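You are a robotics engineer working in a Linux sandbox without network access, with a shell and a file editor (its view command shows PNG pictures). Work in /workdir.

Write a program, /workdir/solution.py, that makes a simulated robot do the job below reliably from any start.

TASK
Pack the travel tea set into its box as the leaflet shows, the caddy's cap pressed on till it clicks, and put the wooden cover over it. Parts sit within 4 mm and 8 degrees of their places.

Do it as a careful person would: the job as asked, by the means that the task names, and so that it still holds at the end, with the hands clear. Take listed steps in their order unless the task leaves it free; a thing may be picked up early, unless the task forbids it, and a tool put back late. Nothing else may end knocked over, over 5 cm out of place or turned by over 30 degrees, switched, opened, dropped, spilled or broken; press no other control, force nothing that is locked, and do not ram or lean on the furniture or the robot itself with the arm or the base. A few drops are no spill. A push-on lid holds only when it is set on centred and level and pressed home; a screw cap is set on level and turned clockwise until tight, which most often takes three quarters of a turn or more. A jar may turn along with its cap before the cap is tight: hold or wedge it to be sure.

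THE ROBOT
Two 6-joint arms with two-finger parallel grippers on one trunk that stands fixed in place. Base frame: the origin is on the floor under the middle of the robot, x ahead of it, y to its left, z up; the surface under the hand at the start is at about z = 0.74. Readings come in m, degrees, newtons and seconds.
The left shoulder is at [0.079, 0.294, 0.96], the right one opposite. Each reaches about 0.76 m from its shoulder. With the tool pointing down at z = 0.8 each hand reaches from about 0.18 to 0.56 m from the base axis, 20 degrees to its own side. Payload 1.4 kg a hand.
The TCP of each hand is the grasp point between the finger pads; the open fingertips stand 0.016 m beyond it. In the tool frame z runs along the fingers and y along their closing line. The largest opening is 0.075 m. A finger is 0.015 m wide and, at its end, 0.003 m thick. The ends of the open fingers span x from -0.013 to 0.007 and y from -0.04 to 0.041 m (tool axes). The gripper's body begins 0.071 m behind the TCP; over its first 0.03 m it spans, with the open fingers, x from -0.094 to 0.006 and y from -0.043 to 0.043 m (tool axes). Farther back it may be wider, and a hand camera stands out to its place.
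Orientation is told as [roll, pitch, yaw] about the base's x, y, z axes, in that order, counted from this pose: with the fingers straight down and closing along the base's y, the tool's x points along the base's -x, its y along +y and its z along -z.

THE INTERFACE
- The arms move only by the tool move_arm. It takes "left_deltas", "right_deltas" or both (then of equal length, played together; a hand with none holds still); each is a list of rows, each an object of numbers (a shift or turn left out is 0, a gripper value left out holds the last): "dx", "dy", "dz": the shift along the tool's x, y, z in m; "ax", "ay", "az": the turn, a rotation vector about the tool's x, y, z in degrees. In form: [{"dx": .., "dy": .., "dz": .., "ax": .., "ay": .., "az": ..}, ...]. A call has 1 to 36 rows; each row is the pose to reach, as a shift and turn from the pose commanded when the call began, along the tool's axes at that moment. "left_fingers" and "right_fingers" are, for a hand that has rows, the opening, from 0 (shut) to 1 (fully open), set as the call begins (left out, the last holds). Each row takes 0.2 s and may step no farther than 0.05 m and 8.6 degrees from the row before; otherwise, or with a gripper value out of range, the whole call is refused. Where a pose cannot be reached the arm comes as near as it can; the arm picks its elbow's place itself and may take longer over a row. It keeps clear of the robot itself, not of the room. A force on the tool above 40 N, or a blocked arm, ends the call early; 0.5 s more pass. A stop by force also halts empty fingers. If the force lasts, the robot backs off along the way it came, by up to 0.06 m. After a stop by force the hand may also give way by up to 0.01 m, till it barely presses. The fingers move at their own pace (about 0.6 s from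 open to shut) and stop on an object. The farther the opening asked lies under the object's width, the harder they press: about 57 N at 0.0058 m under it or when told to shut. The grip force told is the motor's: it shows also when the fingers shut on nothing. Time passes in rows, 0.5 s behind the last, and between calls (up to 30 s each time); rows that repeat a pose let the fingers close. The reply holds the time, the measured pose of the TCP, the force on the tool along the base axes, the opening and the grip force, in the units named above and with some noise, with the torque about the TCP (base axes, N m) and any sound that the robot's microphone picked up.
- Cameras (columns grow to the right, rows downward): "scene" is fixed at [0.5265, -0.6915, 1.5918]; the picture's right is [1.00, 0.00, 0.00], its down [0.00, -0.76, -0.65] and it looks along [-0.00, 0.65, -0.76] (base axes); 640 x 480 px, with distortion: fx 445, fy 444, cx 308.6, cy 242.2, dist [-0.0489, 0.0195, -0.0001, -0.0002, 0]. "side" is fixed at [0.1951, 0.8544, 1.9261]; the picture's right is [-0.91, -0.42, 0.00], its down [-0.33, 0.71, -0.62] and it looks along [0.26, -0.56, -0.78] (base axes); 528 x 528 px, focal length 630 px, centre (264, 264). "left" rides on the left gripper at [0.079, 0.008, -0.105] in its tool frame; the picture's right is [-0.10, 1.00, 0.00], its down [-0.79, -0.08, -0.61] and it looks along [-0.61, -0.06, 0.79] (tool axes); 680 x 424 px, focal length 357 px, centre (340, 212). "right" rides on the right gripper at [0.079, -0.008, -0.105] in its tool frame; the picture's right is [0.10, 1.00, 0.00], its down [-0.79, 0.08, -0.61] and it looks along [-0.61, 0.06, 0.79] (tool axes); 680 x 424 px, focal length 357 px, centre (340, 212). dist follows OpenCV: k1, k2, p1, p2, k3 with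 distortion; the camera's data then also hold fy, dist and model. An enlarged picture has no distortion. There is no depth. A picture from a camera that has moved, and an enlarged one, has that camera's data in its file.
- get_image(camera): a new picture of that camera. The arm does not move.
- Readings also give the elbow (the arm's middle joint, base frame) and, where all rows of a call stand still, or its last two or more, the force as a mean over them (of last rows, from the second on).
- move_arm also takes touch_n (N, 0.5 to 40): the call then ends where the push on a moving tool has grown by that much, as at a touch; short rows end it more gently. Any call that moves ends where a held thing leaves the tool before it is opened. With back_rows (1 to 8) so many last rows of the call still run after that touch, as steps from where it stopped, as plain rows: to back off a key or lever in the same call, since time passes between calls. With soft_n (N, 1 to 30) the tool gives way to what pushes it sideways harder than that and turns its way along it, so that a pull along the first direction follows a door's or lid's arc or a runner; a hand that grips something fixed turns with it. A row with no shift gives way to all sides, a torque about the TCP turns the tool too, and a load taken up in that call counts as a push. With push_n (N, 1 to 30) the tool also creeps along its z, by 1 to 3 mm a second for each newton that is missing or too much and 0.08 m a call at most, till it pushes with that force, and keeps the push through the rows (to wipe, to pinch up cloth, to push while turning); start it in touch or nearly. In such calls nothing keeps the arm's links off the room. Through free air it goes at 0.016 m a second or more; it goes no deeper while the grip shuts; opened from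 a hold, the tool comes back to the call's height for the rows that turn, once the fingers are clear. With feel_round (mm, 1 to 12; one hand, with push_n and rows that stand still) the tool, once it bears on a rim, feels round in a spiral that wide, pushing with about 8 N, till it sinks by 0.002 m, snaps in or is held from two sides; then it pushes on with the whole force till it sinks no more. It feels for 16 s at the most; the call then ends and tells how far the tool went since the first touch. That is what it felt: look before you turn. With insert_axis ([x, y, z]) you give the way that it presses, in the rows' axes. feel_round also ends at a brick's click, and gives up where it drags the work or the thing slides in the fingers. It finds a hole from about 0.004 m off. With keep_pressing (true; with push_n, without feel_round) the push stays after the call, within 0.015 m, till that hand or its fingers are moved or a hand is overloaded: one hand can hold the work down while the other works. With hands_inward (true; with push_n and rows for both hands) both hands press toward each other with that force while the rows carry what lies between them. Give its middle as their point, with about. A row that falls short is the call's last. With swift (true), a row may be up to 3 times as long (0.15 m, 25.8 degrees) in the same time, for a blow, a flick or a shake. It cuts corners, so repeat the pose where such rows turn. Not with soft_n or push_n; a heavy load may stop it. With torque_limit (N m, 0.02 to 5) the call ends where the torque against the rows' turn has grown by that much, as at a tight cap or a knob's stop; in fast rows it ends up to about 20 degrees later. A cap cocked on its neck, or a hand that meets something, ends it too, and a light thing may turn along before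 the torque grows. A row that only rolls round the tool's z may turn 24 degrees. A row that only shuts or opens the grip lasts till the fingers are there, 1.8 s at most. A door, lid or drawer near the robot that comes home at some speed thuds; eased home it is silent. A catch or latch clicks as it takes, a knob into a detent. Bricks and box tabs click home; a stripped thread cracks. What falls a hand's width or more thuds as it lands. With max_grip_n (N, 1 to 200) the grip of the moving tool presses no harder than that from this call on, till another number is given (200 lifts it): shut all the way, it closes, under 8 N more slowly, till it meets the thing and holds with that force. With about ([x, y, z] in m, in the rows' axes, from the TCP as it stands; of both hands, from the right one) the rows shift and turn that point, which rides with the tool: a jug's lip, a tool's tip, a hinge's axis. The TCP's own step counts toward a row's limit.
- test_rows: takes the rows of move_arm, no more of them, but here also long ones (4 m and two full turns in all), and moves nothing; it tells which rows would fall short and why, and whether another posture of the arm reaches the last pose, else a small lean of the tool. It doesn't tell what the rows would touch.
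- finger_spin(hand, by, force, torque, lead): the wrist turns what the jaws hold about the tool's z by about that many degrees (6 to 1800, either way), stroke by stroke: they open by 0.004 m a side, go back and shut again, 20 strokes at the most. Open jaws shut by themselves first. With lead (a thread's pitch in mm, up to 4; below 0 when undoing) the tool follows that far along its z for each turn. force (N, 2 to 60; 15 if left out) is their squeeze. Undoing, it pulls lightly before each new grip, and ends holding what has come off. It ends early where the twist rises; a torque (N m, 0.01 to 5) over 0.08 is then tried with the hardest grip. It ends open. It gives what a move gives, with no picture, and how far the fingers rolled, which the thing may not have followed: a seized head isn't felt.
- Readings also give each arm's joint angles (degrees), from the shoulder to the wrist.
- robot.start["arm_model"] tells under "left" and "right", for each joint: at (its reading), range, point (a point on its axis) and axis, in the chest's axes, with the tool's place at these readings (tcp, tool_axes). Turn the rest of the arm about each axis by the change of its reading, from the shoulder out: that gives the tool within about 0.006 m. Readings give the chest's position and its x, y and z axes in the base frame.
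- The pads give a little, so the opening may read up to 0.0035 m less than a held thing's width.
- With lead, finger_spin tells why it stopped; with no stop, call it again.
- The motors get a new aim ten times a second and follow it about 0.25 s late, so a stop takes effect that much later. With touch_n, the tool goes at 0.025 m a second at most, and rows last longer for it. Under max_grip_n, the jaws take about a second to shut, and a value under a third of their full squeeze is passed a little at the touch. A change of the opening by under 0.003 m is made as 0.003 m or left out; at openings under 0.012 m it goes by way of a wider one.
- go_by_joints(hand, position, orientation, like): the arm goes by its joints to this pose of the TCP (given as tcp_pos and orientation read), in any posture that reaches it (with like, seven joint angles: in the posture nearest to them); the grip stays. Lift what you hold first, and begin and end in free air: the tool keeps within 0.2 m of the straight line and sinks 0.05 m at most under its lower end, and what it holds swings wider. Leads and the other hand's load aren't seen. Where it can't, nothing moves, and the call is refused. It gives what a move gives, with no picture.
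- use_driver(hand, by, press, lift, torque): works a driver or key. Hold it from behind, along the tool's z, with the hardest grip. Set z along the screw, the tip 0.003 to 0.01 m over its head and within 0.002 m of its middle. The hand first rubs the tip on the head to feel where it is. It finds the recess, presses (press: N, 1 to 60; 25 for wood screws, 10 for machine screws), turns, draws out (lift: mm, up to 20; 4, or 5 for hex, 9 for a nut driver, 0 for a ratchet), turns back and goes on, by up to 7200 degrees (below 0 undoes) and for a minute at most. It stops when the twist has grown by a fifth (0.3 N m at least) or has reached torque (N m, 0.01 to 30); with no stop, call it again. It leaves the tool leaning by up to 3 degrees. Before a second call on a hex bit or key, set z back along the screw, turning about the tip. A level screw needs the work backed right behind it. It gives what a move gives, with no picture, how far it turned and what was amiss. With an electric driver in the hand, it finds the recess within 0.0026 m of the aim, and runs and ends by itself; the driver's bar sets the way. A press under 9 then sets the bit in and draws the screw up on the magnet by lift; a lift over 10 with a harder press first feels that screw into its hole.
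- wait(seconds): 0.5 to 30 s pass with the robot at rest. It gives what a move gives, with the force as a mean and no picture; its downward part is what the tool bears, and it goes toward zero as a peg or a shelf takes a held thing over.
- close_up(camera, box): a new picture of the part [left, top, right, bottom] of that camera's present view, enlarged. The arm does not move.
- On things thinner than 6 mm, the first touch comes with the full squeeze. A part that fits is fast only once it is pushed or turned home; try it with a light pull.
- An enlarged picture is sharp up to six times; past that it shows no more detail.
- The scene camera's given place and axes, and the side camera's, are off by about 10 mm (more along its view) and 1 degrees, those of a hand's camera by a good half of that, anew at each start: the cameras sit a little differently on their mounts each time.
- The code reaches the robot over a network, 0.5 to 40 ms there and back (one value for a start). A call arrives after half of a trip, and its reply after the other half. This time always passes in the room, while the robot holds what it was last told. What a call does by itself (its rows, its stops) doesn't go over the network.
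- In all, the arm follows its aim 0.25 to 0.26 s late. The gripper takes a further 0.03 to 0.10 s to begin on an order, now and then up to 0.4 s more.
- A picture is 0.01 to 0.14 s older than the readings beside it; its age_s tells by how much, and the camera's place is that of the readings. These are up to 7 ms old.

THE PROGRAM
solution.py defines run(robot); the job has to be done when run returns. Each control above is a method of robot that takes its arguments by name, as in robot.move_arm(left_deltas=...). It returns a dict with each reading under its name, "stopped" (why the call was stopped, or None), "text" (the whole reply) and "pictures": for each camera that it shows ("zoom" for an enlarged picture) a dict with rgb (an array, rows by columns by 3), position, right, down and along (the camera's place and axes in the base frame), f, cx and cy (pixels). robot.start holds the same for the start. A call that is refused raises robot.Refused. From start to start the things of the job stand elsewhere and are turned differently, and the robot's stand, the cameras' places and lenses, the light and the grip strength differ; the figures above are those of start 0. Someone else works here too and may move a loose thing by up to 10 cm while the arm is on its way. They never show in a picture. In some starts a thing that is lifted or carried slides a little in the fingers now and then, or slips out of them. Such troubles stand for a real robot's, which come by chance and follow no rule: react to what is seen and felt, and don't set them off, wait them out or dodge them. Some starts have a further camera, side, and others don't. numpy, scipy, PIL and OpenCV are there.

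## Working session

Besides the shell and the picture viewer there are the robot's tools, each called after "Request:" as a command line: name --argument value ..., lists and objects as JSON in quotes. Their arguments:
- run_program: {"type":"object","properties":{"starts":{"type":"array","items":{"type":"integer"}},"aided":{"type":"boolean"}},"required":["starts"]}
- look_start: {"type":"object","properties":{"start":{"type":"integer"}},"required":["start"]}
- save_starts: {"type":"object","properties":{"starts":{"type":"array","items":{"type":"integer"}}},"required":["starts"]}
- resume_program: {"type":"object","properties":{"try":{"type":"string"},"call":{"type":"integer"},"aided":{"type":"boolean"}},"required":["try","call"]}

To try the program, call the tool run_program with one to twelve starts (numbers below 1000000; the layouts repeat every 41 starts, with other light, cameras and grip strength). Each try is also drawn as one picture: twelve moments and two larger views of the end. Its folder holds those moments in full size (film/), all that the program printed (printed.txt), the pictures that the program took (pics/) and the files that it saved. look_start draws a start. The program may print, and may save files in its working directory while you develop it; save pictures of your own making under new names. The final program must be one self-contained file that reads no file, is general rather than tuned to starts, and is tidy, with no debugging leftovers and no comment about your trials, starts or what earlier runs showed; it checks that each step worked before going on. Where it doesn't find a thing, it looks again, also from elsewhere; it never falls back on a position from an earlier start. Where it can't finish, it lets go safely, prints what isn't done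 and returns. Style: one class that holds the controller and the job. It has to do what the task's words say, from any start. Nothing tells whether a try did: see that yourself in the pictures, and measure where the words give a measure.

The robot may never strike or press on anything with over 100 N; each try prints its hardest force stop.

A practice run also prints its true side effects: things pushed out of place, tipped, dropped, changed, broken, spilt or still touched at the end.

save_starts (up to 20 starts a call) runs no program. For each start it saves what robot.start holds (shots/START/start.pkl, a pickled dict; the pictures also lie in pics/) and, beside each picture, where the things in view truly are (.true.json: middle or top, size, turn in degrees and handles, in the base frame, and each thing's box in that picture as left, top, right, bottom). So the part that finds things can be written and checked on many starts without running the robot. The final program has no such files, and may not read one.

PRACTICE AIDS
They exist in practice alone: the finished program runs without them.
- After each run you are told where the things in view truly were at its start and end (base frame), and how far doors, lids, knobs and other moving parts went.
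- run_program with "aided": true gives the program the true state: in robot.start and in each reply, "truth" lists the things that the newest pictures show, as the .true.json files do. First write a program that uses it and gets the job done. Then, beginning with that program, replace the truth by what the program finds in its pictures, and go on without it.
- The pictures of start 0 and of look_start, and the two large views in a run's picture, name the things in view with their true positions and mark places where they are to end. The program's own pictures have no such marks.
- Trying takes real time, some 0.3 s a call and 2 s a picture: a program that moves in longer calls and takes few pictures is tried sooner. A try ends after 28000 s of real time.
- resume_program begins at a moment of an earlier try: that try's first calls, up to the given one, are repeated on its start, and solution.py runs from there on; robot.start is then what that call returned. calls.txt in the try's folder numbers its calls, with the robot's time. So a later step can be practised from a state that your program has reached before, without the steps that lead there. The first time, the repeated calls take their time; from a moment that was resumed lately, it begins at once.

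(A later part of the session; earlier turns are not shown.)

```bash
cd /workdir && sed -n 1,420p src/f_job.py
```

```text
# --------------------------------------------------------------------- job

TABLE, TRAY, ABOVE_PARTS = 0.74, 0.744, 0.822
SIGHT = unit(np.array([-0.45, 0, 0.89]))

# For each joint: its stiffness in N m, the weight of the arm that it bears as if at the hand in N,
# how far it trails its command without load, the smallest step worth asking of it, and its play.
STIFFNESS = np.array([80, 80, 80, 10, 10, 10])
OWN_WEIGHT = np.array([0, 16, 15, 1.75, 1.75, 0])
FRICTION = np.array([0.18, 0.18, 0.05, 0.3, 0.27, 0.24]) * DEG
LEAST_STEP = np.array([0.04, 0.08, 0.08, 0.08, 0.2, 0.2]) * DEG
BACKLASH = np.array([0.13, 0, 0, 0, 0.04, 0.12]) * DEG

# How each thing is held: height and width where the pads meet it, how far that spot
# lies behind the fingertips, the opening before, all in mm, and the squeeze in N.
GRASPS = {kind: Record(height=height * MM, width=width * MM, bite=bite * MM, opening=opening * MM, force=force)
          for kind, (height, width, bite, opening, force) in dict(
              bowl=(49, 64, 13, 75, 25), lid=(25, 18, 8, 40, 25), jug=(61, 56, 14, 75, 25), cup=(31, 50, 9, 68, 20),
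              caddy=(39, 46, 13, 64, 30), cap=(11, 46, 6, 62, 40), tongs=(15, 16, 11, 36, 200),
              cover=(BAR_HEIGHT, 12, 16, 29, 200)).items()}

# Where each thing sits on its base, the height at which it enters, the play there
# and how far above its seat it is let go, in mm.
SEATS = {pair: Record(frame=pose(np.r_[spot, height] * MM), depth=(entry - height) * MM, play=play * MM, rest=rest * MM)
         for pair, (spot, height, entry, play, rest) in {
             ("bowl", "box"): (HOLES["bowl"][0], SLAB_TOP, FOAM_TOP, 3, -1),
             ("lid", "bowl"): ((0, 0), 44, 50, 2, -1),
             ("jug", "box"): (HOLES["jug"][0], SLAB_TOP, FOAM_TOP, 2.5, -1),
             ("cup", "box"): (HOLES["cup"][0], SLAB_TOP, FOAM_TOP, 3, -1),
             ("cup", "cup"): ((0, 0), 10, 32, 3, 2.5),
             ("caddy", "box"): (HOLES["caddy"][0], SLAB_TOP, FOAM_TOP, 1.4, -1),
             ("cap", "caddy"): ((0, 0), 49.4, 59.5, 1.4, -1),
             ("tongs", "box"): (CRADLE, FOAM_TOP, CRADLE_TOP, 2.4, -1),
             ("cover", "box"): ((0, 0), SLAB_TOP, FOAM_TOP, 2, -4)}.items()}

LEAFLET = [("bowl", "box"), ("lid", "bowl"), ("jug", "box"), ("cup", "box"), *[("cup", "cup")] * 3,
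           ("caddy", "box"), ("cap", "caddy"), ("tongs", "box"), ("cover", "box")]
RELEASE, COVER_WEIGHT = 12 * MM, 3.6
KEYED = ("jug", "tongs", "cover")
GOOD_FIT = dict(box=0.7, cover=0.6, bowl=0.5, lid=0.55, jug=0.5, cup=0.45, caddy=0.55, cap=0.55, tongs=0.6)


def droop(chain, angles):
    """How far each joint gives way for each newton that hangs from the hand."""
    return forward(chain, angles)[1][:, 2] / STIFFNESS


def pad_spot(grasp):
    """The point between the pads, in the tool frame, that is to meet the thing."""
    return np.array([0.35 * MM, 0, 14.4 * MM]) - grasp.bite * np.array([0.36, 0, 0.93])


class Trouble(Exception):
    """A step didn't work out."""


class BoxMoved(Trouble):
    """The box isn't where it was last seen."""


class Thing:
    """What is known of one object; home is where it was found, base what it is packed on."""

    def __init__(self, kind, frame):
        self.kind, self.shape, self.frame, self.home, self.base = kind, SHAPES[kind], frame, frame, None
        self.turn_sigma = 3 if kind in ("tongs", "cover") else 0.01


class Packer:
    """Drives the two arms and packs the box."""

    def __init__(self, robot):
        self.robot = robot
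        self.arms = [self.make_arm("left", 1), self.make_arm("right", -1)]
        self.box = Thing("box", upright((0.49, -0.05, TABLE)))
        self.things = []
        self.sightings = []
        self.spots = []
        self.watching = None
        self.clicked = False
        self.reply = robot.start
        self.note()

    # ---- the arms

    def make_arm(self, hand, side):
        chain = read_arm(self.robot.start, hand)
        mount = inverse(chain.tool) @ camera_of(self.robot.start["pictures"][hand])
        return Record(hand=hand, side=side, chain=chain, told_mount=mount, mount=mount, errors=np.zeros(12),
                      angles=chain.zero, command=chain.zero, slack=np.zeros(6), sag=np.zeros(6),
                      load=None, grip=None, weight=0.0)

    def note(self):
        for arm in self.arms:
            angles, position, orientation, arm.width = (
                self.reply[f"{arm.hand}_{name}"] for name in ("joint angles", "tcp_pos", "orientation", "width"))
            told = pose(position, Rotation.from_euler("xyz", orientation, degrees=True).as_matrix() * [-1, 1, -1])
            self.track(arm, np.array(angles)[JOINTS] * DEG, 0.03 * DEG, told, 0.04 * DEG)

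    def track(self, arm, angles, angle_noise, told, turn_noise):
        """Blends joint readings and a told pose, and works out where the tool really is."""
        frames, effects = forward(arm.chain, angles)
        weights = 1 / np.repeat([0.12 * MM, turn_noise], 3)
        slopes, misses = effects[0] * weights[:, None], pose_errors(told[None], frames)[0] * weights
        angles = angles + np.linalg.solve(slopes.T @ slopes + np.eye(6) / angle_noise ** 2, slopes.T @ misses)
        arm.slack = np.clip(arm.slack + angles - arm.angles, -BACKLASH, BACKLASH)
        arm.angles = angles
        arm.tool = true_tools(arm.chain, angles - arm.slack, arm.errors)[0]
        if arm.load:
            arm.load.frame = arm.tool @ arm.grip

    def solve(self, arm, tools, margin=1.5 * DEG):
        """Joint angles that really bring the tool to these poses, and the distance left to each."""
        offsets, flange = arm.errors[:6], nudged(np.eye(4), arm.errors[6:])
        limits = arm.chain.limits + [margin, -margin] + offsets[:, None]
        angles, left = backward(arm.chain, np.array(tools) @ inverse(flange), limits, arm.angles + offsets)
        return angles - offsets, left

    def send(self, arm, commands, opening=None, **options):
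        """Commands rows of joint angles."""
        rows = [arm.command]
        for command in np.clip(commands, *(arm.chain.limits + np.array([0.3, -0.3]) * DEG).T):
            step = difference(*forward(arm.chain, [rows[-1], command])[0])
            pieces = 1 + int(max(np.linalg.norm(step[:3]) / 0.04, np.linalg.norm(step[3:]) / (7 * DEG)))
            rows += list(np.linspace(rows[-1], command, pieces + 1)[1:])
        if opening is not None:
            options[f"{arm.hand}_fingers"] = float(np.clip(opening / OPENING, 0, 1))
        for first in range(0, len(rows) - 1, 36):
            start, *aims = forward(arm.chain, rows[first:first + 37])[0]
            steps = [difference(start, aim) / np.repeat([1, DEG], 3) for aim in aims]
            deltas = [dict(zip(("dx", "dy", "dz", "ax", "ay", "az"), map(float, step))) for step in steps]
            self.reply = self.robot.move_arm(**{f"{arm.hand}_deltas": deltas}, **options)
            self.note()
            self.clicked |= any(sound in self.reply.get("heard", "") for sound in ("snap", "click"))
            arm.command = rows[first + len(aims)]
            if self.reply["stopped"]:
                arm.command = arm.angles
                raise Trouble(f"the {arm.hand} arm stopped: {self.reply['stopped']}")

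    def drive(self, arm, path, opening=None, touching=False):
        """Takes the joints along a path, leading each by its load, friction and backlash."""
        give = droop(arm.chain, [arm.angles, *path])
        frictions = FRICTION + 0.11 * np.abs(give) * (OWN_WEIGHT + arm.weight)
        last, slack, most = arm.angles - arm.slack, arm.slack, frictions[0] + 0.1 * DEG
        trailing = np.clip(arm.command - arm.angles - arm.sag - arm.weight * give[0], -most, most)
        heading, commands = np.zeros(6), []
        for angles, friction, yielding in zip(path, frictions[1:], give[1:]):
            way = np.sign(angles - last) * (np.abs(angles - last) > np.where(heading, 0.02 * DEG, LEAST_STEP))
            last, heading = np.where(way, angles, last), np.where(way, way, heading)
            lead = heading * np.maximum(friction, heading * trailing * (len(path) < 9)) + arm.weight * yielding
            slack = np.where(way, way * BACKLASH, slack)
            commands.append(last + slack + arm.sag + lead)
        self.send(arm, commands + commands[-1:], opening)
        surprise = arm.command - arm.angles - arm.sag - lead
        if touching:
            return
        if np.abs(surprise).max() > 3.5 * DEG:
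            self.send(arm, [arm.command - surprise] * 2)
            raise Trouble(f"the {arm.hand} arm fell short")
        usual = np.clip(surprise, -0.4 * DEG, 0.4 * DEG)
        arm.sag = arm.sag + surprise - usual + 0.3 * usual * (heading != 0)

    def bear(self, arm, weight):
        """Takes up a weight, or hands it over to what the load stands on, without moving."""
        change, arm.weight = (weight - arm.weight) * droop(arm.chain, arm.angles)[0], weight
        if change.any():
            self.send(arm, np.linspace(arm.command, arm.command + change, 7)[1:])

    def move(self, arm, *goals, pace=0.012, touching=False):
        """Moves the tool along straight lines through the goals."""
        path, left = self.solve(arm, glide(arm.tool, goals, pace))
        if left[-1] > 3 * MM or left.max() > 15 * MM:
            raise Trouble(f"the {arm.hand} arm can't reach there")
        self.drive(arm, path, touching=touching)

    def lower(self, arm, depth, touching=False):
        self.move(arm, shifted(arm.tool, -depth * UP), pace=0.005, touching=touching)

    def lift(self, arm, height):
        self.move(arm, shifted(arm.tool, height * UP))

    def set_fingers(self, arm, opening, force=200):
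        self.send(arm, [arm.command], opening, max_grip_n=force)

    def clearance(self, arm, tools, width, skip=(), load=None):
        """How far hand and load keep from the table and the things, at each of the tool poses."""
        fingers = finger_points(width)
        if load:
            fingers = np.vstack([fingers, carry(arm.grip, load.shape.edges[::3, :3])])
        tools = np.array(tools)
        points = np.vstack([fingers, BULK]) @ tools[:, :3, :3].transpose(0, 2, 1) + tools[:, None, :3, 3]
        gaps = points[..., 2] - np.r_[np.full(len(fingers), TRAY - 15 * MM), np.full(len(BULK), TRAY + 12 * MM)]
        for shape, frame in self.bodies(arm.load, *skip):
            gaps = np.minimum(gaps, shape.body(carry(inverse(frame), points)))
        return gaps.min(1)

    def bodies(self, *skip):
        return [(thing.shape, thing.frame) for thing in self.things if thing not in skip]

    def travel(self, arm, goal, opening=None):
        self.take_turn(arm)
        self.drive(arm, self.route(arm, goal, max(arm.width, opening or 0)), opening)

    def route(self, arm, goal, width):
        """A path that goes up, across and down, no higher than is needed to clear everything."""
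        if self.solve(arm, [goal])[1][0] > 3 * MM:
            raise Trouble(f"the {arm.hand} arm can't reach there")
        ends = [arm.tool, goal]
        margin = 0.035 if arm.weight else 0.018
        for level in min(end[2, 3] for end in ends) + np.arange(0, 0.25, 0.012):
            corners = [shifted(end, max(0, level - end[2, 3]) * UP) for end in ends]
            across = true_tools(arm.chain, self.solve(arm, glide(corners[0], corners[1:], 0.015))[0], arm.errors)
            if self.clearance(arm, across, width, load=arm.load).min() > (margin if level < 1.0 else margin / 2):
                way = [corner for corner, end in zip(corners, ends) if corner[2, 3] > end[2, 3] + MM]
                return self.solve(arm, glide(arm.tool, [*way, goal], 0.028))[0]
        raise Trouble(f"the {arm.hand} arm finds no free way")

    def park(self, arm):
        aside = tool_pose((0.29, arm.side * 0.45, 0.96), 10 * DEG, arm.side * 25 * DEG)
        self.drive(arm, self.route(arm, aside, arm.width))

    def take_turn(self, arm):
        """Gets the other arm out of this one's way."""
        other = self.other(arm)
        if other is not self.watching and (other.tool[0, 3] > 0.33 or other.side * other.tool[1, 3] < 0.4):
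            self.park(other)

    def other(self, arm):
        return self.arms[arm is self.arms[0]]

    def nearer(self, point):
        return self.arms[int(point[1] < 0)]

    def bearing(self, arm, point):
        x, y, _ = point - arm.chain.points[0]
        return np.arctan2(y, x)

    # ---- looking

    def look(self, arm, zoom=None, times=3):
        """A view from the hand's camera; zoom is a point to enlarge so many times."""
        if arm is self.watching:
            zoom, times = self.box.frame[:3, 3] + 0.04 * UP, 1.6
        if zoom is None:
            picture = self.robot.get_image(camera=arm.hand)["pictures"][arm.hand]
        else:
            whole = make_view(self.robot.start["pictures"][arm.hand], arm.tool @ arm.mount)
            half = whole.centre / times
            middle = np.clip(project(whole, zoom), half, 2 * whole.centre - half)
            window = [float(value) for value in (*(middle - half), *(middle + half))]
            picture = self.robot.close_up(camera=arm.hand, box=window)["pictures"]["zoom"]
        self.track(arm, arm.angles, 0.3 * DEG, camera_of(picture) @ inverse(arm.told_mount), 0.02 * DEG)
        view = make_view(picture, arm.tool @ arm.mount)
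        hide_hand(view, arm.tool, arm.width)
        if arm is self.watching and self.other(arm).load:
            hide(view, carry(self.other(arm).tool, np.vstack([BULK, finger_points(0.012)])))
        return view

    def viewpoint(self, arm, point, distance, tilt, swing, roll):
        """A tool pose that looks at a point from as steeply above as the arm can; angles in degrees."""
        heading = self.bearing(arm, point) + swing * DEG
        tools = [tool_pose((0, 0, 0), angle * DEG, heading, roll * DEG) for angle in range(tilt, 56, 4)]
        tools = [shifted(tool, point - carry(tool, arm.told_mount[:3, 3] + distance * SIGHT)) for tool in tools]
        tools = [shifted(tool, max(0, ABOVE_PARTS + 0.03 - tool[2, 3]) * UP) for tool in tools]
        usable = (self.solve(arm, tools, 6 * DEG)[1] < MM) & (self.clearance(arm, tools, OPENING) > 0.02)
        if not usable.any():
            raise Trouble(f"the {arm.hand} hand finds no place to look from")
        return tools[usable.argmax()]

    def look_at(self, arm, point, distance, tilt=0, swing=0, roll=0):
        self.travel(arm, self.viewpoint(arm, point, distance, tilt, swing, roll), 0.0)
        return self.look(arm)

    def measure(self, view, thing, sigma, *guesses, reaches=(14, 9, 6, 4, 3, 2.5)):
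        """The thing's pose in the view, if it is near where it is expected or near a guess."""
        return settle(view, thing.shape, guesses or [thing.frame], sigma, self.bodies(thing), reaches)

    # ---- calibration

    def calibrate(self):
        for arm in self.arms:
            arm.mount, quality = fit_mount(self.robot.start["pictures"][arm.hand], arm.told_mount, arm.width)
            self.park(arm)
            if quality < 0.7:
                picture = self.robot.get_image(camera=arm.hand)["pictures"][arm.hand]
                arm.mount, quality = fit_mount(picture, arm.told_mount, arm.width)
            if quality < 0.6:
                raise Trouble(f"the {arm.hand} camera doesn't make out its fingers")
        self.persist(self.calibrate_arms, 3)
        self.box.home = self.box.frame
        self.things.append(self.box)

    def calibrate_arms(self):
        self.sightings = []
        for arm in self.arms:
            self.add_sighting(arm, self.seek_box(arm))
            for distance, tilt, swing, roll in ((0.32, 20, -40, 0), (0.3, 34, -15, 0), (0.3, 34, 20, 0),
                                                (0.33, 0, 40, 0), (0.31, 20, 0, -40), (0.31, 20, 0, 40)):
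                view = self.look_at(arm, self.box.frame[:3, 3], distance, tilt, swing, roll)
                match = self.spot_box(view, self.box.frame, 0.05)
                if match:
                    self.add_sighting(arm, match)
            if sum(sighting.arm is arm for sighting in self.sightings) < 5:
                raise Trouble(f"the {arm.hand} camera got too few views of the box")

    def seek_box(self, arm):
        for shift in ((0, 0, 0), (0, 0.1, 0), (0, -0.1, 0), (-0.08, 0, 0)):
            guess = shifted(self.box.frame, shift)
            match = self.spot_box(self.look_at(arm, guess[:3, 3], 0.38, 12), guess, 0.16)
            if match:
                return match
        raise Trouble("the box is nowhere to be seen")

    def spot_box(self, view, guess, span):
        """Finds the box, with what is packed in it, within span of the guess."""
        def around(frame):
            change = frame @ inverse(self.box.frame)
            return [(thing.shape, change @ thing.frame if thing.base else thing.frame)
                    for thing in self.things if thing is not self.box]

        def best(frames, reaches=(14, 9, 6, 4, 3, 2.5)):
            fits = [fit([view], self.box.shape, frame, spread(30, 30, 5, 8), around(frame), reaches) for frame in frames]
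            return max(fits, key=support)
        match = best([guess])
        if match.quality < 0.9:
            places = search(view, self.box.shape, guess, span, np.arange(-18, 19, 6) * DEG, 4.0, count=4)
            rough = best([guess, *places], (24, 18, 14, 10, 7, 5, 4, 3, 2.5)).frame
            match = best([nudged(rough, np.array([0, 0, 0, x, y, 0]) * DEG) for x in (-3, 0, 3) for y in (-3, 0, 3)])
        packed = any(thing.base for thing in self.things)
        return match if match.quality > (0.75 if packed else 0.82) and match.seen > 0.4 else None

    def add_sighting(self, arm, match):
        """Finds the joint and flange errors of both arms, and the box, that explain all sightings."""
        self.sightings.append(Record(arm=arm, angles=arm.angles - arm.slack, tool=inverse(match.frame) @ arm.tool))
        prior, noise = np.r_[np.full(6, 3 * DEG), spread(3, 3, 1.5, 1.5)], spread(0.7, 0.7, 0.15, 0.2)

        def box_at(values):
            return upright((*values[24:26], TABLE), values[26])

        def misses(values):
            rows = [values[:24] / np.tile(prior, 2)]
            for each, errors in zip(self.arms, values[:24].reshape(2, 12)):
                own = [sighting for sighting in self.sightings if sighting.arm is each]
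                if own:
                    seen = box_at(values) @ np.array([sighting.tool for sighting in own])
                    rows.append(pose_errors(seen, true_tools(each.chain, [s.angles for s in own], errors)) / noise)
            return np.concatenate([row.ravel() for row in rows])
        values = np.r_[self.arms[0].errors, self.arms[1].errors, self.box.frame[:2, 3], yaw_of(self.box.frame)]
        result = least_squares(misses, values, x_scale=0.01)
        if np.abs(result.fun).max() > 5:
            self.box.frame = levelled(match.frame, TABLE)
            raise Trouble("the views of the box don't agree")
        self.box.frame = box_at(result.x)
        for each, errors in zip(self.arms, result.x[:24].reshape(2, 12)):
            each.errors = errors
            each.tool = true_tools(each.chain, each.angles - each.slack, errors)[0]

    # ---- finding the parts

    def loose(self, *kinds):
        return [thing for thing in self.things if thing.kind in kinds and not thing.base]

    def missing(self):
        """The kinds of parts of which fewer are known than the leaflet shows."""
        kinds = [kind for kind, _ in LEAFLET[:-1]]
        return [kind for kind in dict.fromkeys(kinds)
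                if sum(thing.kind == kind for thing in self.things) < kinds.count(kind)]

    def survey(self, spots, distance=0.36):
        """Looks round each spot in turn until all parts are known."""
        for spot in spots:
            if self.missing():
                arm = self.nearer(spot - self.box.frame[:3, 3])
                self.find_parts(arm, self.look_at(arm, spot + (0.015, 0, 0.02), distance), spot)

    def find_parts(self, arm, view, spot):
        finds = []
        for kind in self.missing():
            yaws = np.arange(-24, 25, 6) * DEG if kind == "tongs" else (0,)
            for place in search(view, SHAPES[kind], upright(spot), 0.16, yaws, 2.5, self.bodies(), 8 if kind == "cup" else 3):
                match = fit([view], SHAPES[kind], place, spread(8, 2, 0.5, 8), self.bodies())
                if match.quality > 0.6 * GOOD_FIT[kind] and match.seen > 0.4:
                    finds.append((support(match), Thing(kind, levelled(match.frame, spot[2]))))
        for _, thing in sorted(finds, key=lambda find: -find[0]):
            if thing.kind in self.missing() and not any(overlap(thing, other) for other in self.things):
                close = self.look(arm, zoom=carry(thing.frame, thing.shape.height / 2 * UP))
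                match = self.measure(close, thing, spread(4, 2, 0.5, 4))
                if match.quality > GOOD_FIT[thing.kind] and match.seen > 0.4:
                    thing.frame = thing.home = levelled(match.frame, spot[2])
                    self.things.append(thing)

    def find_cover(self):
        arm = self.nearer(self.box.frame[:3, 3])
        for shift, swing in (((0.22, 0, 0), 0), ((0.22, 0, 0), -25 * arm.side), ((0.25, 0.1, 0), 0), ((0.25, -0.1, 0), 0)):
            guess = shifted(self.box.frame, shift)
            view = self.look_at(arm, guess[:3, 3] + 0.06 * UP, 0.42, 12, swing)
            places = search(view, SHAPES["cover"], guess, 0.12, np.arange(-18, 19, 6) * DEG, 3.0, self.bodies(), 5)
            match = best_fit([view], SHAPES["cover"], places, spread(15, 3, 0.6, 8), self.bodies())
            if match.quality > GOOD_FIT["cover"] and match.seen > 0.5:
                self.things.append(Thing("cover", levelled(match.frame, TABLE)))
                return
        raise Trouble("the cover is nowhere to be seen")

    def refresh(self, view):
        """Forgets a loose thing near the camera that has gone from its place."""
        for thing in self.loose(*GRASPS):
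            if np.linalg.norm(thing.frame[:3, 3] - view.camera[:3, 3]) < 0.33:
                match = self.measure(view, thing, spread(4, 2, 1, 4))
                if match.seen > 0.7 and match.quality < 0.45 * GOOD_FIT[thing.kind]:
                    self.lose(thing)

    def lose(self, thing):
        self.things.remove(thing)
        self.spots.insert(0, np.r_[thing.frame[:2, 3], TRAY])
        raise Trouble(f"the {thing.kind} isn't where it was")

    def read_spout(self, arm, jug):
        """Turns the jug's frame to where its spout points."""
```

```bash
cd /workdir && sed -n 420,832p src/f_job.py
```

```text
        """Turns the jug's frame to where its spout points."""
        middle = carry(jug.frame, 0.05 * UP)
        for swing in (0, 30, -30):
            self.look_at(arm, middle, 0.26, 0, swing)
            view = self.look(arm, zoom=middle)
            match = self.measure(view, jug, spread(4, 2, 1, 0.01), reaches=(30, 20, 14, 9, 6, 4, 3, 2.5))
            if match.quality < GOOD_FIT["jug"]:
                self.lose(jug)
            yaw, score = spout_yaw(view, match.frame, self.bodies(jug))
            if score > 7:
                jug.frame = jug.frame @ upright((0, 0, 0), yaw)
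                return
        raise Trouble("the jug's spout can't be made out")

    # ---- planning

    def merits(self, arm, tools, width, skip):
        """Rates tool poses by room, reach and comfort; those below zero won't do."""
        tools = np.array(tools)
        outward = unit((tools[:, :3, 3] - arm.chain.points[0]) * [1, 1, 0])
        angles, left = self.solve(arm, tools, 5 * DEG)
        stretch = self.solve(arm, shifted(tools, 0.07 * UP + 0.015 * outward), 5 * DEG)[1]
        room = np.minimum(*(self.clearance(arm, shifted(tools, height * UP), width, skip) for height in (0, 0.02)))
        merit = 50 + np.minimum(room, 0.014) / MM - stretch / MM - 0.03 * np.abs(angles[:, 5]) / DEG
        return np.where((left < MM) & (room > 2 * MM), merit, -100)

    def plan(self, thing, base):
        """The arm, and the tool's pose in the thing's frame, that suit both ends of the move."""
        grasp, seat = GRASPS[thing.kind], base.frame @ SEATS[thing.kind, base.kind].frame
        turns = dict(jug=[*range(-135, -40, 10), *range(45, 140, 10)], tongs=[-90, 90]).get(thing.kind, range(-180, 180, 12))
        tilts = np.arange(14, 63, 4)
        # The tongs are taken a little off their middle, so that the camera sees both their ends.
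        spot = (-0.01 * (thing.kind == "tongs"), 0, grasp.height)
        holds = [upright((0, 0, 0), heading * DEG) @ tool_pose(spot, tilt * DEG, 0) @ pose(-pad_spot(grasp))
                 for tilt in tilts for heading in turns]
        options = []
        for arm in self.arms:
            if max(np.linalg.norm(end[:2, 3] - arm.chain.points[0, :2]) for end in (thing.frame, seat)) < 0.72:
                taking = self.merits(arm, thing.frame @ holds, grasp.opening, [thing]).reshape(len(tilts), -1)
                setting = self.merits(arm, seat @ holds, grasp.width + RELEASE, [thing, base]).reshape(len(tilts), -1)
                if thing.kind not in KEYED:
                    setting = setting.max(1, keepdims=True)
                merit = np.where(np.minimum(taking, setting) > 0, taking + setting - 0.15 * tilts[:, None], 0)
                options.append((merit.max(), arm, holds[merit.argmax()]))
        merit, arm, hold = max(options, key=lambda option: option[0], default=(0, None, None))
        if merit <= 0:
            raise Trouble(f"no hand can take the {thing.kind} to its place")
        return arm, hold

    def plan_cover(self, cover):
        """The arm, and the hold on the bar from the side, that suit both ends of the move."""
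        grasp, seat = GRASPS["cover"], self.box.frame @ SEATS["cover", "box"].frame
        choices = [(tilt, skew, roll) for tilt in range(32, 75, 3) for skew in range(-32, 33, 8) for roll in (-90, 90)]
        holds = [tool_pose(grasp.height * UP, tilt * DEG, 0, roll * DEG) @ pose(rotation=turn([0, skew * DEG, 0]))
                 @ pose(-pad_spot(grasp)) for tilt, skew, roll in choices]
        options = []
        for arm in self.arms:
            taking, setting = cover.frame @ holds, seat @ holds
            outward = unit((cover.frame[:3, 3] - arm.chain.points[0]) * [1, 1, 0])
            needed = [shifted(taking, 0.004 * outward), shifted(taking, 0.04 * UP), setting, shifted(setting, 0.1 * UP)]
            reach = np.max([self.solve(arm, tools, 5 * DEG)[1] for tools in needed], 0)
            stretch = self.solve(arm, shifted(taking, 0.1 * UP + 0.02 * outward), 10 * DEG)[1]
            room = self.clearance(arm, taking, grasp.opening)
            merit = 50 + np.minimum(room, 0.007) / MM * 3 - stretch / MM - np.abs(choices) @ [0.15, 0.1, 0]
            merit = np.where((reach < MM) & (room > 2 * MM), np.maximum(merit, 1), 0)
            options.append((merit.max(), arm, holds[merit.argmax()]))
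        merit, arm, hold = max(options, key=lambda option: option[0])
        if merit <= 0:
            raise Trouble("no hand can take the cover to its place")
        return arm, hold

    def seat_yaw(self, arm, base):
        """How the load is to be turned on its base: as the leaflet shows, or as suits the arm."""
        thing = arm.load
        if thing.kind in KEYED:
            return 0
        seat = base.frame @ SEATS[thing.kind, base.kind].frame
        yaws = np.arange(-180, 180, 6) * DEG
        tools = [seat @ upright((0, 0, 0), yaw) @ inverse(arm.grip) for yaw in yaws]
        merits = self.merits(arm, tools, arm.width + RELEASE, [base])
        if merits.max() < 0:
            raise Trouble(f"the {thing.kind} can't be set down as it is held")
        return yaws[merits.argmax()]

    # ---- picking and placing

    def pick(self, arm, thing, hold):
        grasp = GRASPS[thing.kind]
        if thing.kind == "cover":
            way, clear, high = -(thing.frame @ hold)[:3, 2], grasp.bite + 0.018, grasp.bite + 0.045
        else:
            way, clear = UP, thing.shape.height - grasp.height + grasp.bite + 0.01
            high = max(clear + 0.015, ABOVE_PARTS + grasp.bite - thing.frame[2, 3] - grasp.height)
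        self.travel(arm, shifted(thing.frame @ hold, high * way + 0.005 * UP), grasp.opening)
        view = self.look(arm)
        self.refresh(view)
        self.follow(view, thing)
        self.move(arm, shifted(thing.frame @ hold, clear * way))
        miss = np.zeros(3)
        for _ in range(3):
            self.follow(self.look(arm), thing)
            goal = thing.frame @ hold
            aim = shifted(goal, -np.clip(0.7 * miss, -3 * MM, 3 * MM))
            self.move(arm, shifted(aim, clear * way), aim, pace=0.007)
            miss = arm.tool[:3, 3] - goal[:3, 3]
            if np.linalg.norm(miss) < (5 if thing.kind == "cover" else 3) * MM:
                break
            self.move(arm, shifted(arm.tool, clear * way))
        else:
            raise Trouble(f"the fingers don't get round the {thing.kind}")
        self.set_fingers(arm, 0, grasp.force)
        if not -7 * MM < arm.width - grasp.width < 4 * MM:
            self.let_go(arm, thing)
            raise Trouble(f"the {thing.kind} isn't gripped")
        arm.load, arm.grip, thing.base = thing, inverse(arm.tool) @ thing.frame, None
        arm.grip = shifted(arm.grip, [0, -carry(arm.grip, grasp.height * UP)[1], 0])
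        self.bear(arm, COVER_WEIGHT * (thing.kind == "cover"))
        self.lift(arm, 0.02)
        self.see_load(arm, self.look(arm))

    def follow(self, view, thing):
        match = self.measure(view, thing, spread(4, 2.5, 1.5, thing.turn_sigma))
        if match.quality < GOOD_FIT[thing.kind]:
            self.lose(thing)
        thing.frame = match.frame if lean_of(match.frame) > 4 * DEG else levelled(match.frame, match.frame[2, 3])

    def see_load(self, arm, view, *guesses):
        """Measures how the load sits in the fingers, where it may have slid."""
        thing = arm.load
        if arm.width < GRASPS[thing.kind].width - 9 * MM:
            arm.load = None
            self.lose(thing)
        sigma = spread(3, 3, 3, thing.turn_sigma) * ([0.2, 0.7, 0.7, 1, 0.25, 0.25] if thing.kind == "tongs" else 1)
        match = self.measure(view, thing, sigma, thing.frame, *guesses)
        if match.quality < 0.8:
            slid = [shifted(nudged(arm.tool, np.array([0, 0, 0, 0, angle * DEG, 0])) @ arm.grip, -drop * MM * UP)
                    for angle in range(-15, 16, 5) for drop in (0, 4, 8)]
            other = self.measure(view, thing, sigma, *slid)
            match = other if other.quality > match.quality + 0.08 else match
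        if match.quality < GOOD_FIT[thing.kind]:
            raise Trouble(f"the {thing.kind} can't be made out in the fingers")
        thing.frame, arm.grip = match.frame, inverse(arm.tool) @ match.frame

    def see_base(self, view, base):
        """Where the base is in this view, and the correction that the box shows for the view."""
        match = self.measure(view, self.box, spread(3, 0.2, 0.1, 1) if self.watching else spread(3, 2, 0.5, 0.7))
        if match.quality < GOOD_FIT["box"]:
            raise BoxMoved("the box isn't where it was")
        correction = match.frame @ inverse(self.box.frame)
        if base is not self.box:
            match = self.measure(view, base, spread(1, 0.7, 0.7, 0.01), correction @ base.frame, reaches=(6, 4, 3, 2.5))
        return match.frame if match.quality > GOOD_FIT[base.kind] else correction @ base.frame, correction

    def follow_box(self, match):
        """Takes the box, and all that is packed in it, to be where it has now been seen."""
        if not match:
            raise Trouble("the box is out of sight")
        change = levelled(match.frame, TABLE) @ inverse(self.box.frame)
        for thing in self.things:
            if thing.base or thing is self.box:
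                thing.frame = change @ thing.frame

    def deliver(self, arm, base, eye):
        """Places the load, watched by the camera of the arm eye; goes after the box if that is moved."""
        place = self.place_cover if arm.load.kind == "cover" else self.place
        try:
            place(arm, base, eye)
        except BoxMoved:
            self.lift(arm, 0.06 if eye is arm else max(0.0, ABOVE_PARTS + 0.03 - arm.load.frame[2, 3]))
            self.follow_box(self.spot_box(self.look(eye), self.box.frame, 0.12))
            place(arm, base, eye)

    def sight(self, arm, base, eye, spot):
        """Looks where the load's seat is, and how far the load is from it."""
        view = self.look(eye)
        self.see_load(arm, view, *[base.frame @ spot] * (eye is not arm))
        target = self.see_base(view, base)[0] @ spot
        return target, difference(target, arm.load.frame)

    def place(self, arm, base, eye):
        """Brings the load over its seat, lines it up and lowers it."""
        thing = arm.load
        seat = SEATS[thing.kind, base.kind]
        spot = seat.frame @ upright((0, 0, 0), self.seat_yaw(arm, base))
        self.travel(arm, shifted(base.frame @ spot, (seat.depth + 0.022) * UP) @ inverse(arm.grip))
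        for attempt in range(16):
            target, miss = self.sight(arm, base, eye, spot)
            gap, lean = miss[2] - seat.depth, np.linalg.norm(miss[3:5])
            twist = abs(miss[5]) * thing.shape.radius * (thing.kind in KEYED)
            if miss[2] < max(seat.rest, 0) + 2 * MM and lean * thing.shape.radius < 2.5 * MM:
                return
            if thing.kind == "cap" and gap < -2 * MM:
                return
            allowed = seat.play * (0.55 + 0.04 * attempt)
            straight = lean < 2 * DEG and lean * thing.shape.radius < 2 * MM and twist < 0.7 * allowed
            if straight and np.hypot(np.linalg.norm(miss[:2]), twist) < allowed and -MM < gap < 5 * MM:
                self.insert(arm, seat, gap)
                continue
            hover = shifted(target, (seat.depth + 2.5 * MM) * UP)
            goal = shifted(arm.tool, hover[:3, 3] - thing.frame[:3, 3]) if straight else hover @ inverse(arm.grip)
            raised = [shifted(arm.tool, (0.012 - gap) * UP)] * bool(gap < 0.008)
            self.move(arm, *raised, shifted(goal, 0.012 * UP), goal, pace=0.006)
        raise Trouble(f"the {thing.kind} doesn't go into its place")

    def place_cover(self, arm, box, eye):
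        """Hooks one corner of the cover over the foam, draws it up to the foam and lets the rest down."""
        cover, seat = arm.load, SEATS["cover", "box"]
        outward = np.array([-1, eye.side, 0])
        corner, tipping = outward * [0.085, 0.124, 0], np.array([-eye.side * 3, -4, 0]) * DEG

        def holding(target, offset, height, tipped):
            low = pose(corner + offset * MM * outward + height * MM * UP, turn(tipped * tipping))
            return target @ low @ pose(-corner) @ inverse(arm.grip)
        self.travel(arm, holding(box.frame @ seat.frame, 0, 95, 0))
        for attempt in range(14):
            target, miss = self.sight(arm, box, eye, seat.frame)
            if miss[2] + np.abs(miss[3:5]) @ [0.124, 0.085] < seat.depth - 4 * MM:
                return
            if attempt % 2:
                way = ((3.5, 13, 1), (3.5, 5, 1), (-2.5, 5, 1), (-2.5, 2, 0.5), (-1.5, 0, 0), (0, -5, 0))
                self.move(arm, *(holding(target, *stage) for stage in way), pace=0.004, touching=True)
            else:
                raised = [shifted(arm.tool, 0.02 * UP)] * bool(attempt)
                self.move(arm, *raised, holding(target, 0, 35, 0), holding(target, 3.5, 19, 1), pace=0.008)
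        raise Trouble("the cover doesn't go into its place")

    def insert(self, arm, seat, gap):
        """Lowers the load onto its seat, unless it lands on the edge."""
        entry = arm.tool[2, 3] - gap
        self.lower(arm, gap + min(6 * MM, seat.depth + MM), touching=True)
        rest = arm.tool[2, 3] - (entry - seat.depth) - seat.rest
        if entry - arm.tool[2, 3] > 2.5 * MM and rest > 1.5 * MM:
            self.lower(arm, rest, touching=True)

    def let_go(self, arm, thing):
        self.bear(arm, 0)
        arm.load = None
        self.set_fingers(arm, GRASPS[thing.kind].width + RELEASE)
        self.withdraw(arm)

    def withdraw(self, arm):
        """Draws the fingers off a thing: upward, or backward where they lie one over the other."""
        self.move(arm, shifted(arm.tool, 0.035 * (-arm.tool[:3, 2] if abs(arm.tool[2, 1]) > 0.45 else UP)))

    def put_back(self, arm):
        thing = arm.load
        self.lift(arm, 0.03)
        self.travel(arm, shifted(thing.home @ inverse(arm.grip), 0.012 * UP))
        self.lower(arm, 0.013, touching=True)
        self.let_go(arm, thing)
        thing.frame = thing.home

    def seated(self, view, thing):
        """Whether a thing sits in its place on its base; None if it isn't made out."""
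        frame, correction = self.see_base(view, thing.base)
        seat = frame @ SEATS[thing.kind, thing.base.kind].frame
        proper = seat @ upright((0, 0, 0), yaw_of(thing.frame) - yaw_of(seat))
        verdict = None
        for sigma, guesses in ((spread(2, 0.4, 1, thing.turn_sigma), [proper]),
                               (spread(3, 3, 3, thing.turn_sigma), [proper, thing.frame])):
            match = self.measure(view, thing, sigma, *guesses)
            if not verdict and match.quality > GOOD_FIT[thing.kind] and match.seen > 0.3:
                thing.frame, miss = inverse(correction) @ match.frame, difference(seat, match.frame)
                askew = np.linalg.norm(miss[3:5]) > 5 * DEG or (thing.kind in KEYED and abs(miss[5]) > 6 * DEG)
                verdict = not askew and np.linalg.norm(miss[:2]) < 3.5 * MM and abs(miss[2]) < 2.5 * MM
        return verdict

    def inspect(self, arm, *things):
        """Checks that things sit in their places, and looks from elsewhere at any that don't seem to."""
        view = self.look(arm)
        for thing in things:
            verdicts = [self.seated(view, thing)]
            for swing in (0, 30, -30):
                if not verdicts[-1]:
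                    middle = carry(thing.frame, thing.shape.height / 2 * UP)
                    view = self.look_at(arm, middle, 0.25 + thing.shape.radius, 10, swing)
                    verdicts.append(self.seated(view, thing))
            if not verdicts[-1]:
                thing.base = None
                if all(verdict is None for verdict in verdicts):
                    self.lose(thing)
                raise Trouble(f"the {thing.kind} doesn't sit in its place")

    # ---- the job

    def next_step(self):
        """The kind of thing that the leaflet packs next and what it goes on, or None."""
        top = dict(box=self.box)
        for kind, base in LEAFLET:
            packed = [thing for thing in self.things if thing.kind == kind and thing.base is top[base]]
            if not packed:
                return kind, top[base]
            top[kind] = packed[0]
        return None

    def take_stock(self):
        if not self.loose("cover"):
            self.find_cover()
        beside = np.r_[self.box.home[:2, 3], TRAY]
        self.survey(self.spots + [beside + shift for shift in ((0, -0.3, 0), (0, 0.3, 0))])
        self.spots = []
        if self.missing():
            raise Trouble(f"no {self.missing()[0]} is to be seen")

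    def pack(self, kind, base):
        thing = min(self.loose(kind), key=lambda thing: np.linalg.norm(thing.frame[:2, 3] - base.frame[:2, 3]))
        if kind == "jug":
            self.read_spout(self.nearer(thing.frame[:3, 3] - self.box.frame[:3, 3]), thing)
        arm, hold = self.plan(thing, base)
        self.pick(arm, thing, hold)
        self.clicked = False
        self.deliver(arm, base, arm)
        if kind == "cap":
            self.press_cap(arm)
        thing.base = base
        self.let_go(arm, thing)
        if kind == "jug":
            self.read_spout(arm, thing)
        self.inspect(arm, thing)

    def press_cap(self, arm):
        """Presses harder and harder till the cap clicks, then eases off."""
        start = arm.tool
        for depth in np.arange(18, 75, 8) * MM:
            if not self.clicked:
                self.drive(arm, self.solve(arm, [shifted(start, -depth * UP)] * 2)[0], touching=True)
        self.send(arm, [arm.angles + arm.sag] * 2)
        if not self.clicked:
            raise Trouble("the cap doesn't click")

    def watch(self, eye):
        """Sets a hand's camera beside the box, and takes out of its pose what error the box shows."""
        self.look_at(eye, self.box.frame[:3, 3] - 0.01 * UP, 0.48, 24, -eye.side * 12)
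        self.watching = eye
        match = self.spot_box(self.look(eye), self.box.frame, 0.05)
        if not match or np.linalg.norm(match.frame[:3, 3] - self.box.frame[:3, 3]) > 6 * MM:
            raise BoxMoved("the box isn't where it was")
        error = inverse(eye.tool) @ self.box.frame @ inverse(match.frame) @ eye.tool
        eye.errors[6:] = difference(np.eye(4), nudged(np.eye(4), eye.errors[6:]) @ error)

    def put_on_cover(self):
        cover = self.loose("cover")[0]
        arm, hold = self.plan_cover(cover)
        eye = self.other(arm)
        self.look_at(eye, self.box.frame[:3, 3], 0.33, 10)
        bases = [thing.base for thing in self.things]
        self.inspect(eye, *[thing for thing in self.things if thing.base and thing not in bases])
        self.watch(eye)
        self.pick(arm, cover, hold)
        self.deliver(arm, self.box, eye)
        cover.base = self.box
        self.let_go(arm, cover)
        self.inspect(eye, cover)
        self.watching = None

    def advance(self):
        self.take_stock()
        kind, base = self.next_step()
        if kind == "cover":
            self.put_on_cover()
        else:
            self.pack(kind, base)

    def free_hands(self):
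        self.watching = None
        for arm in self.arms:
            if arm.load and arm.width > GRASPS[arm.load.kind].width - 9 * MM:
                self.put_back(arm)
            arm.load = None
            if self.clearance(arm, [arm.tool], 0)[0] < 5 * MM:
                self.withdraw(arm)

    def recover(self):
        self.free_hands()
        self.follow_box(self.seek_box(min(self.arms, key=lambda arm: np.linalg.norm(arm.tool[:3, 3] - self.box.frame[:3, 3]))))

    def persist(self, step, tries, remedy=None):
        for attempt in range(tries):
            try:
                if attempt and remedy:
                    remedy()
                return step()
            except Trouble as trouble:
                if attempt == tries - 1:
                    raise
                print(f"Trying again, as {trouble}.")

    def work(self):
        while self.next_step():
            self.persist(self.advance, 5, self.recover)
        for arm in self.arms:
            self.park(arm)

    def run(self):
        try:
            self.calibrate()
            self.work()
        except (Trouble, self.robot.Refused) as trouble:
            self.give_up(trouble)

    def give_up(self, trouble):
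        """Lets go safely and tells what isn't done."""
        step = self.next_step()
        print(f"Stopped, as {trouble}.", f"Not done: the {step[0]} and all that follows it." if step else "")
        for deed in (self.free_hands, *(lambda arm=arm: self.park(arm) for arm in self.arms)):
            try:
                deed()
            except (Trouble, self.robot.Refused) as further:
                print(f"While clearing the hands: {further}.")


def run(robot):
    Packer(robot).run()
```

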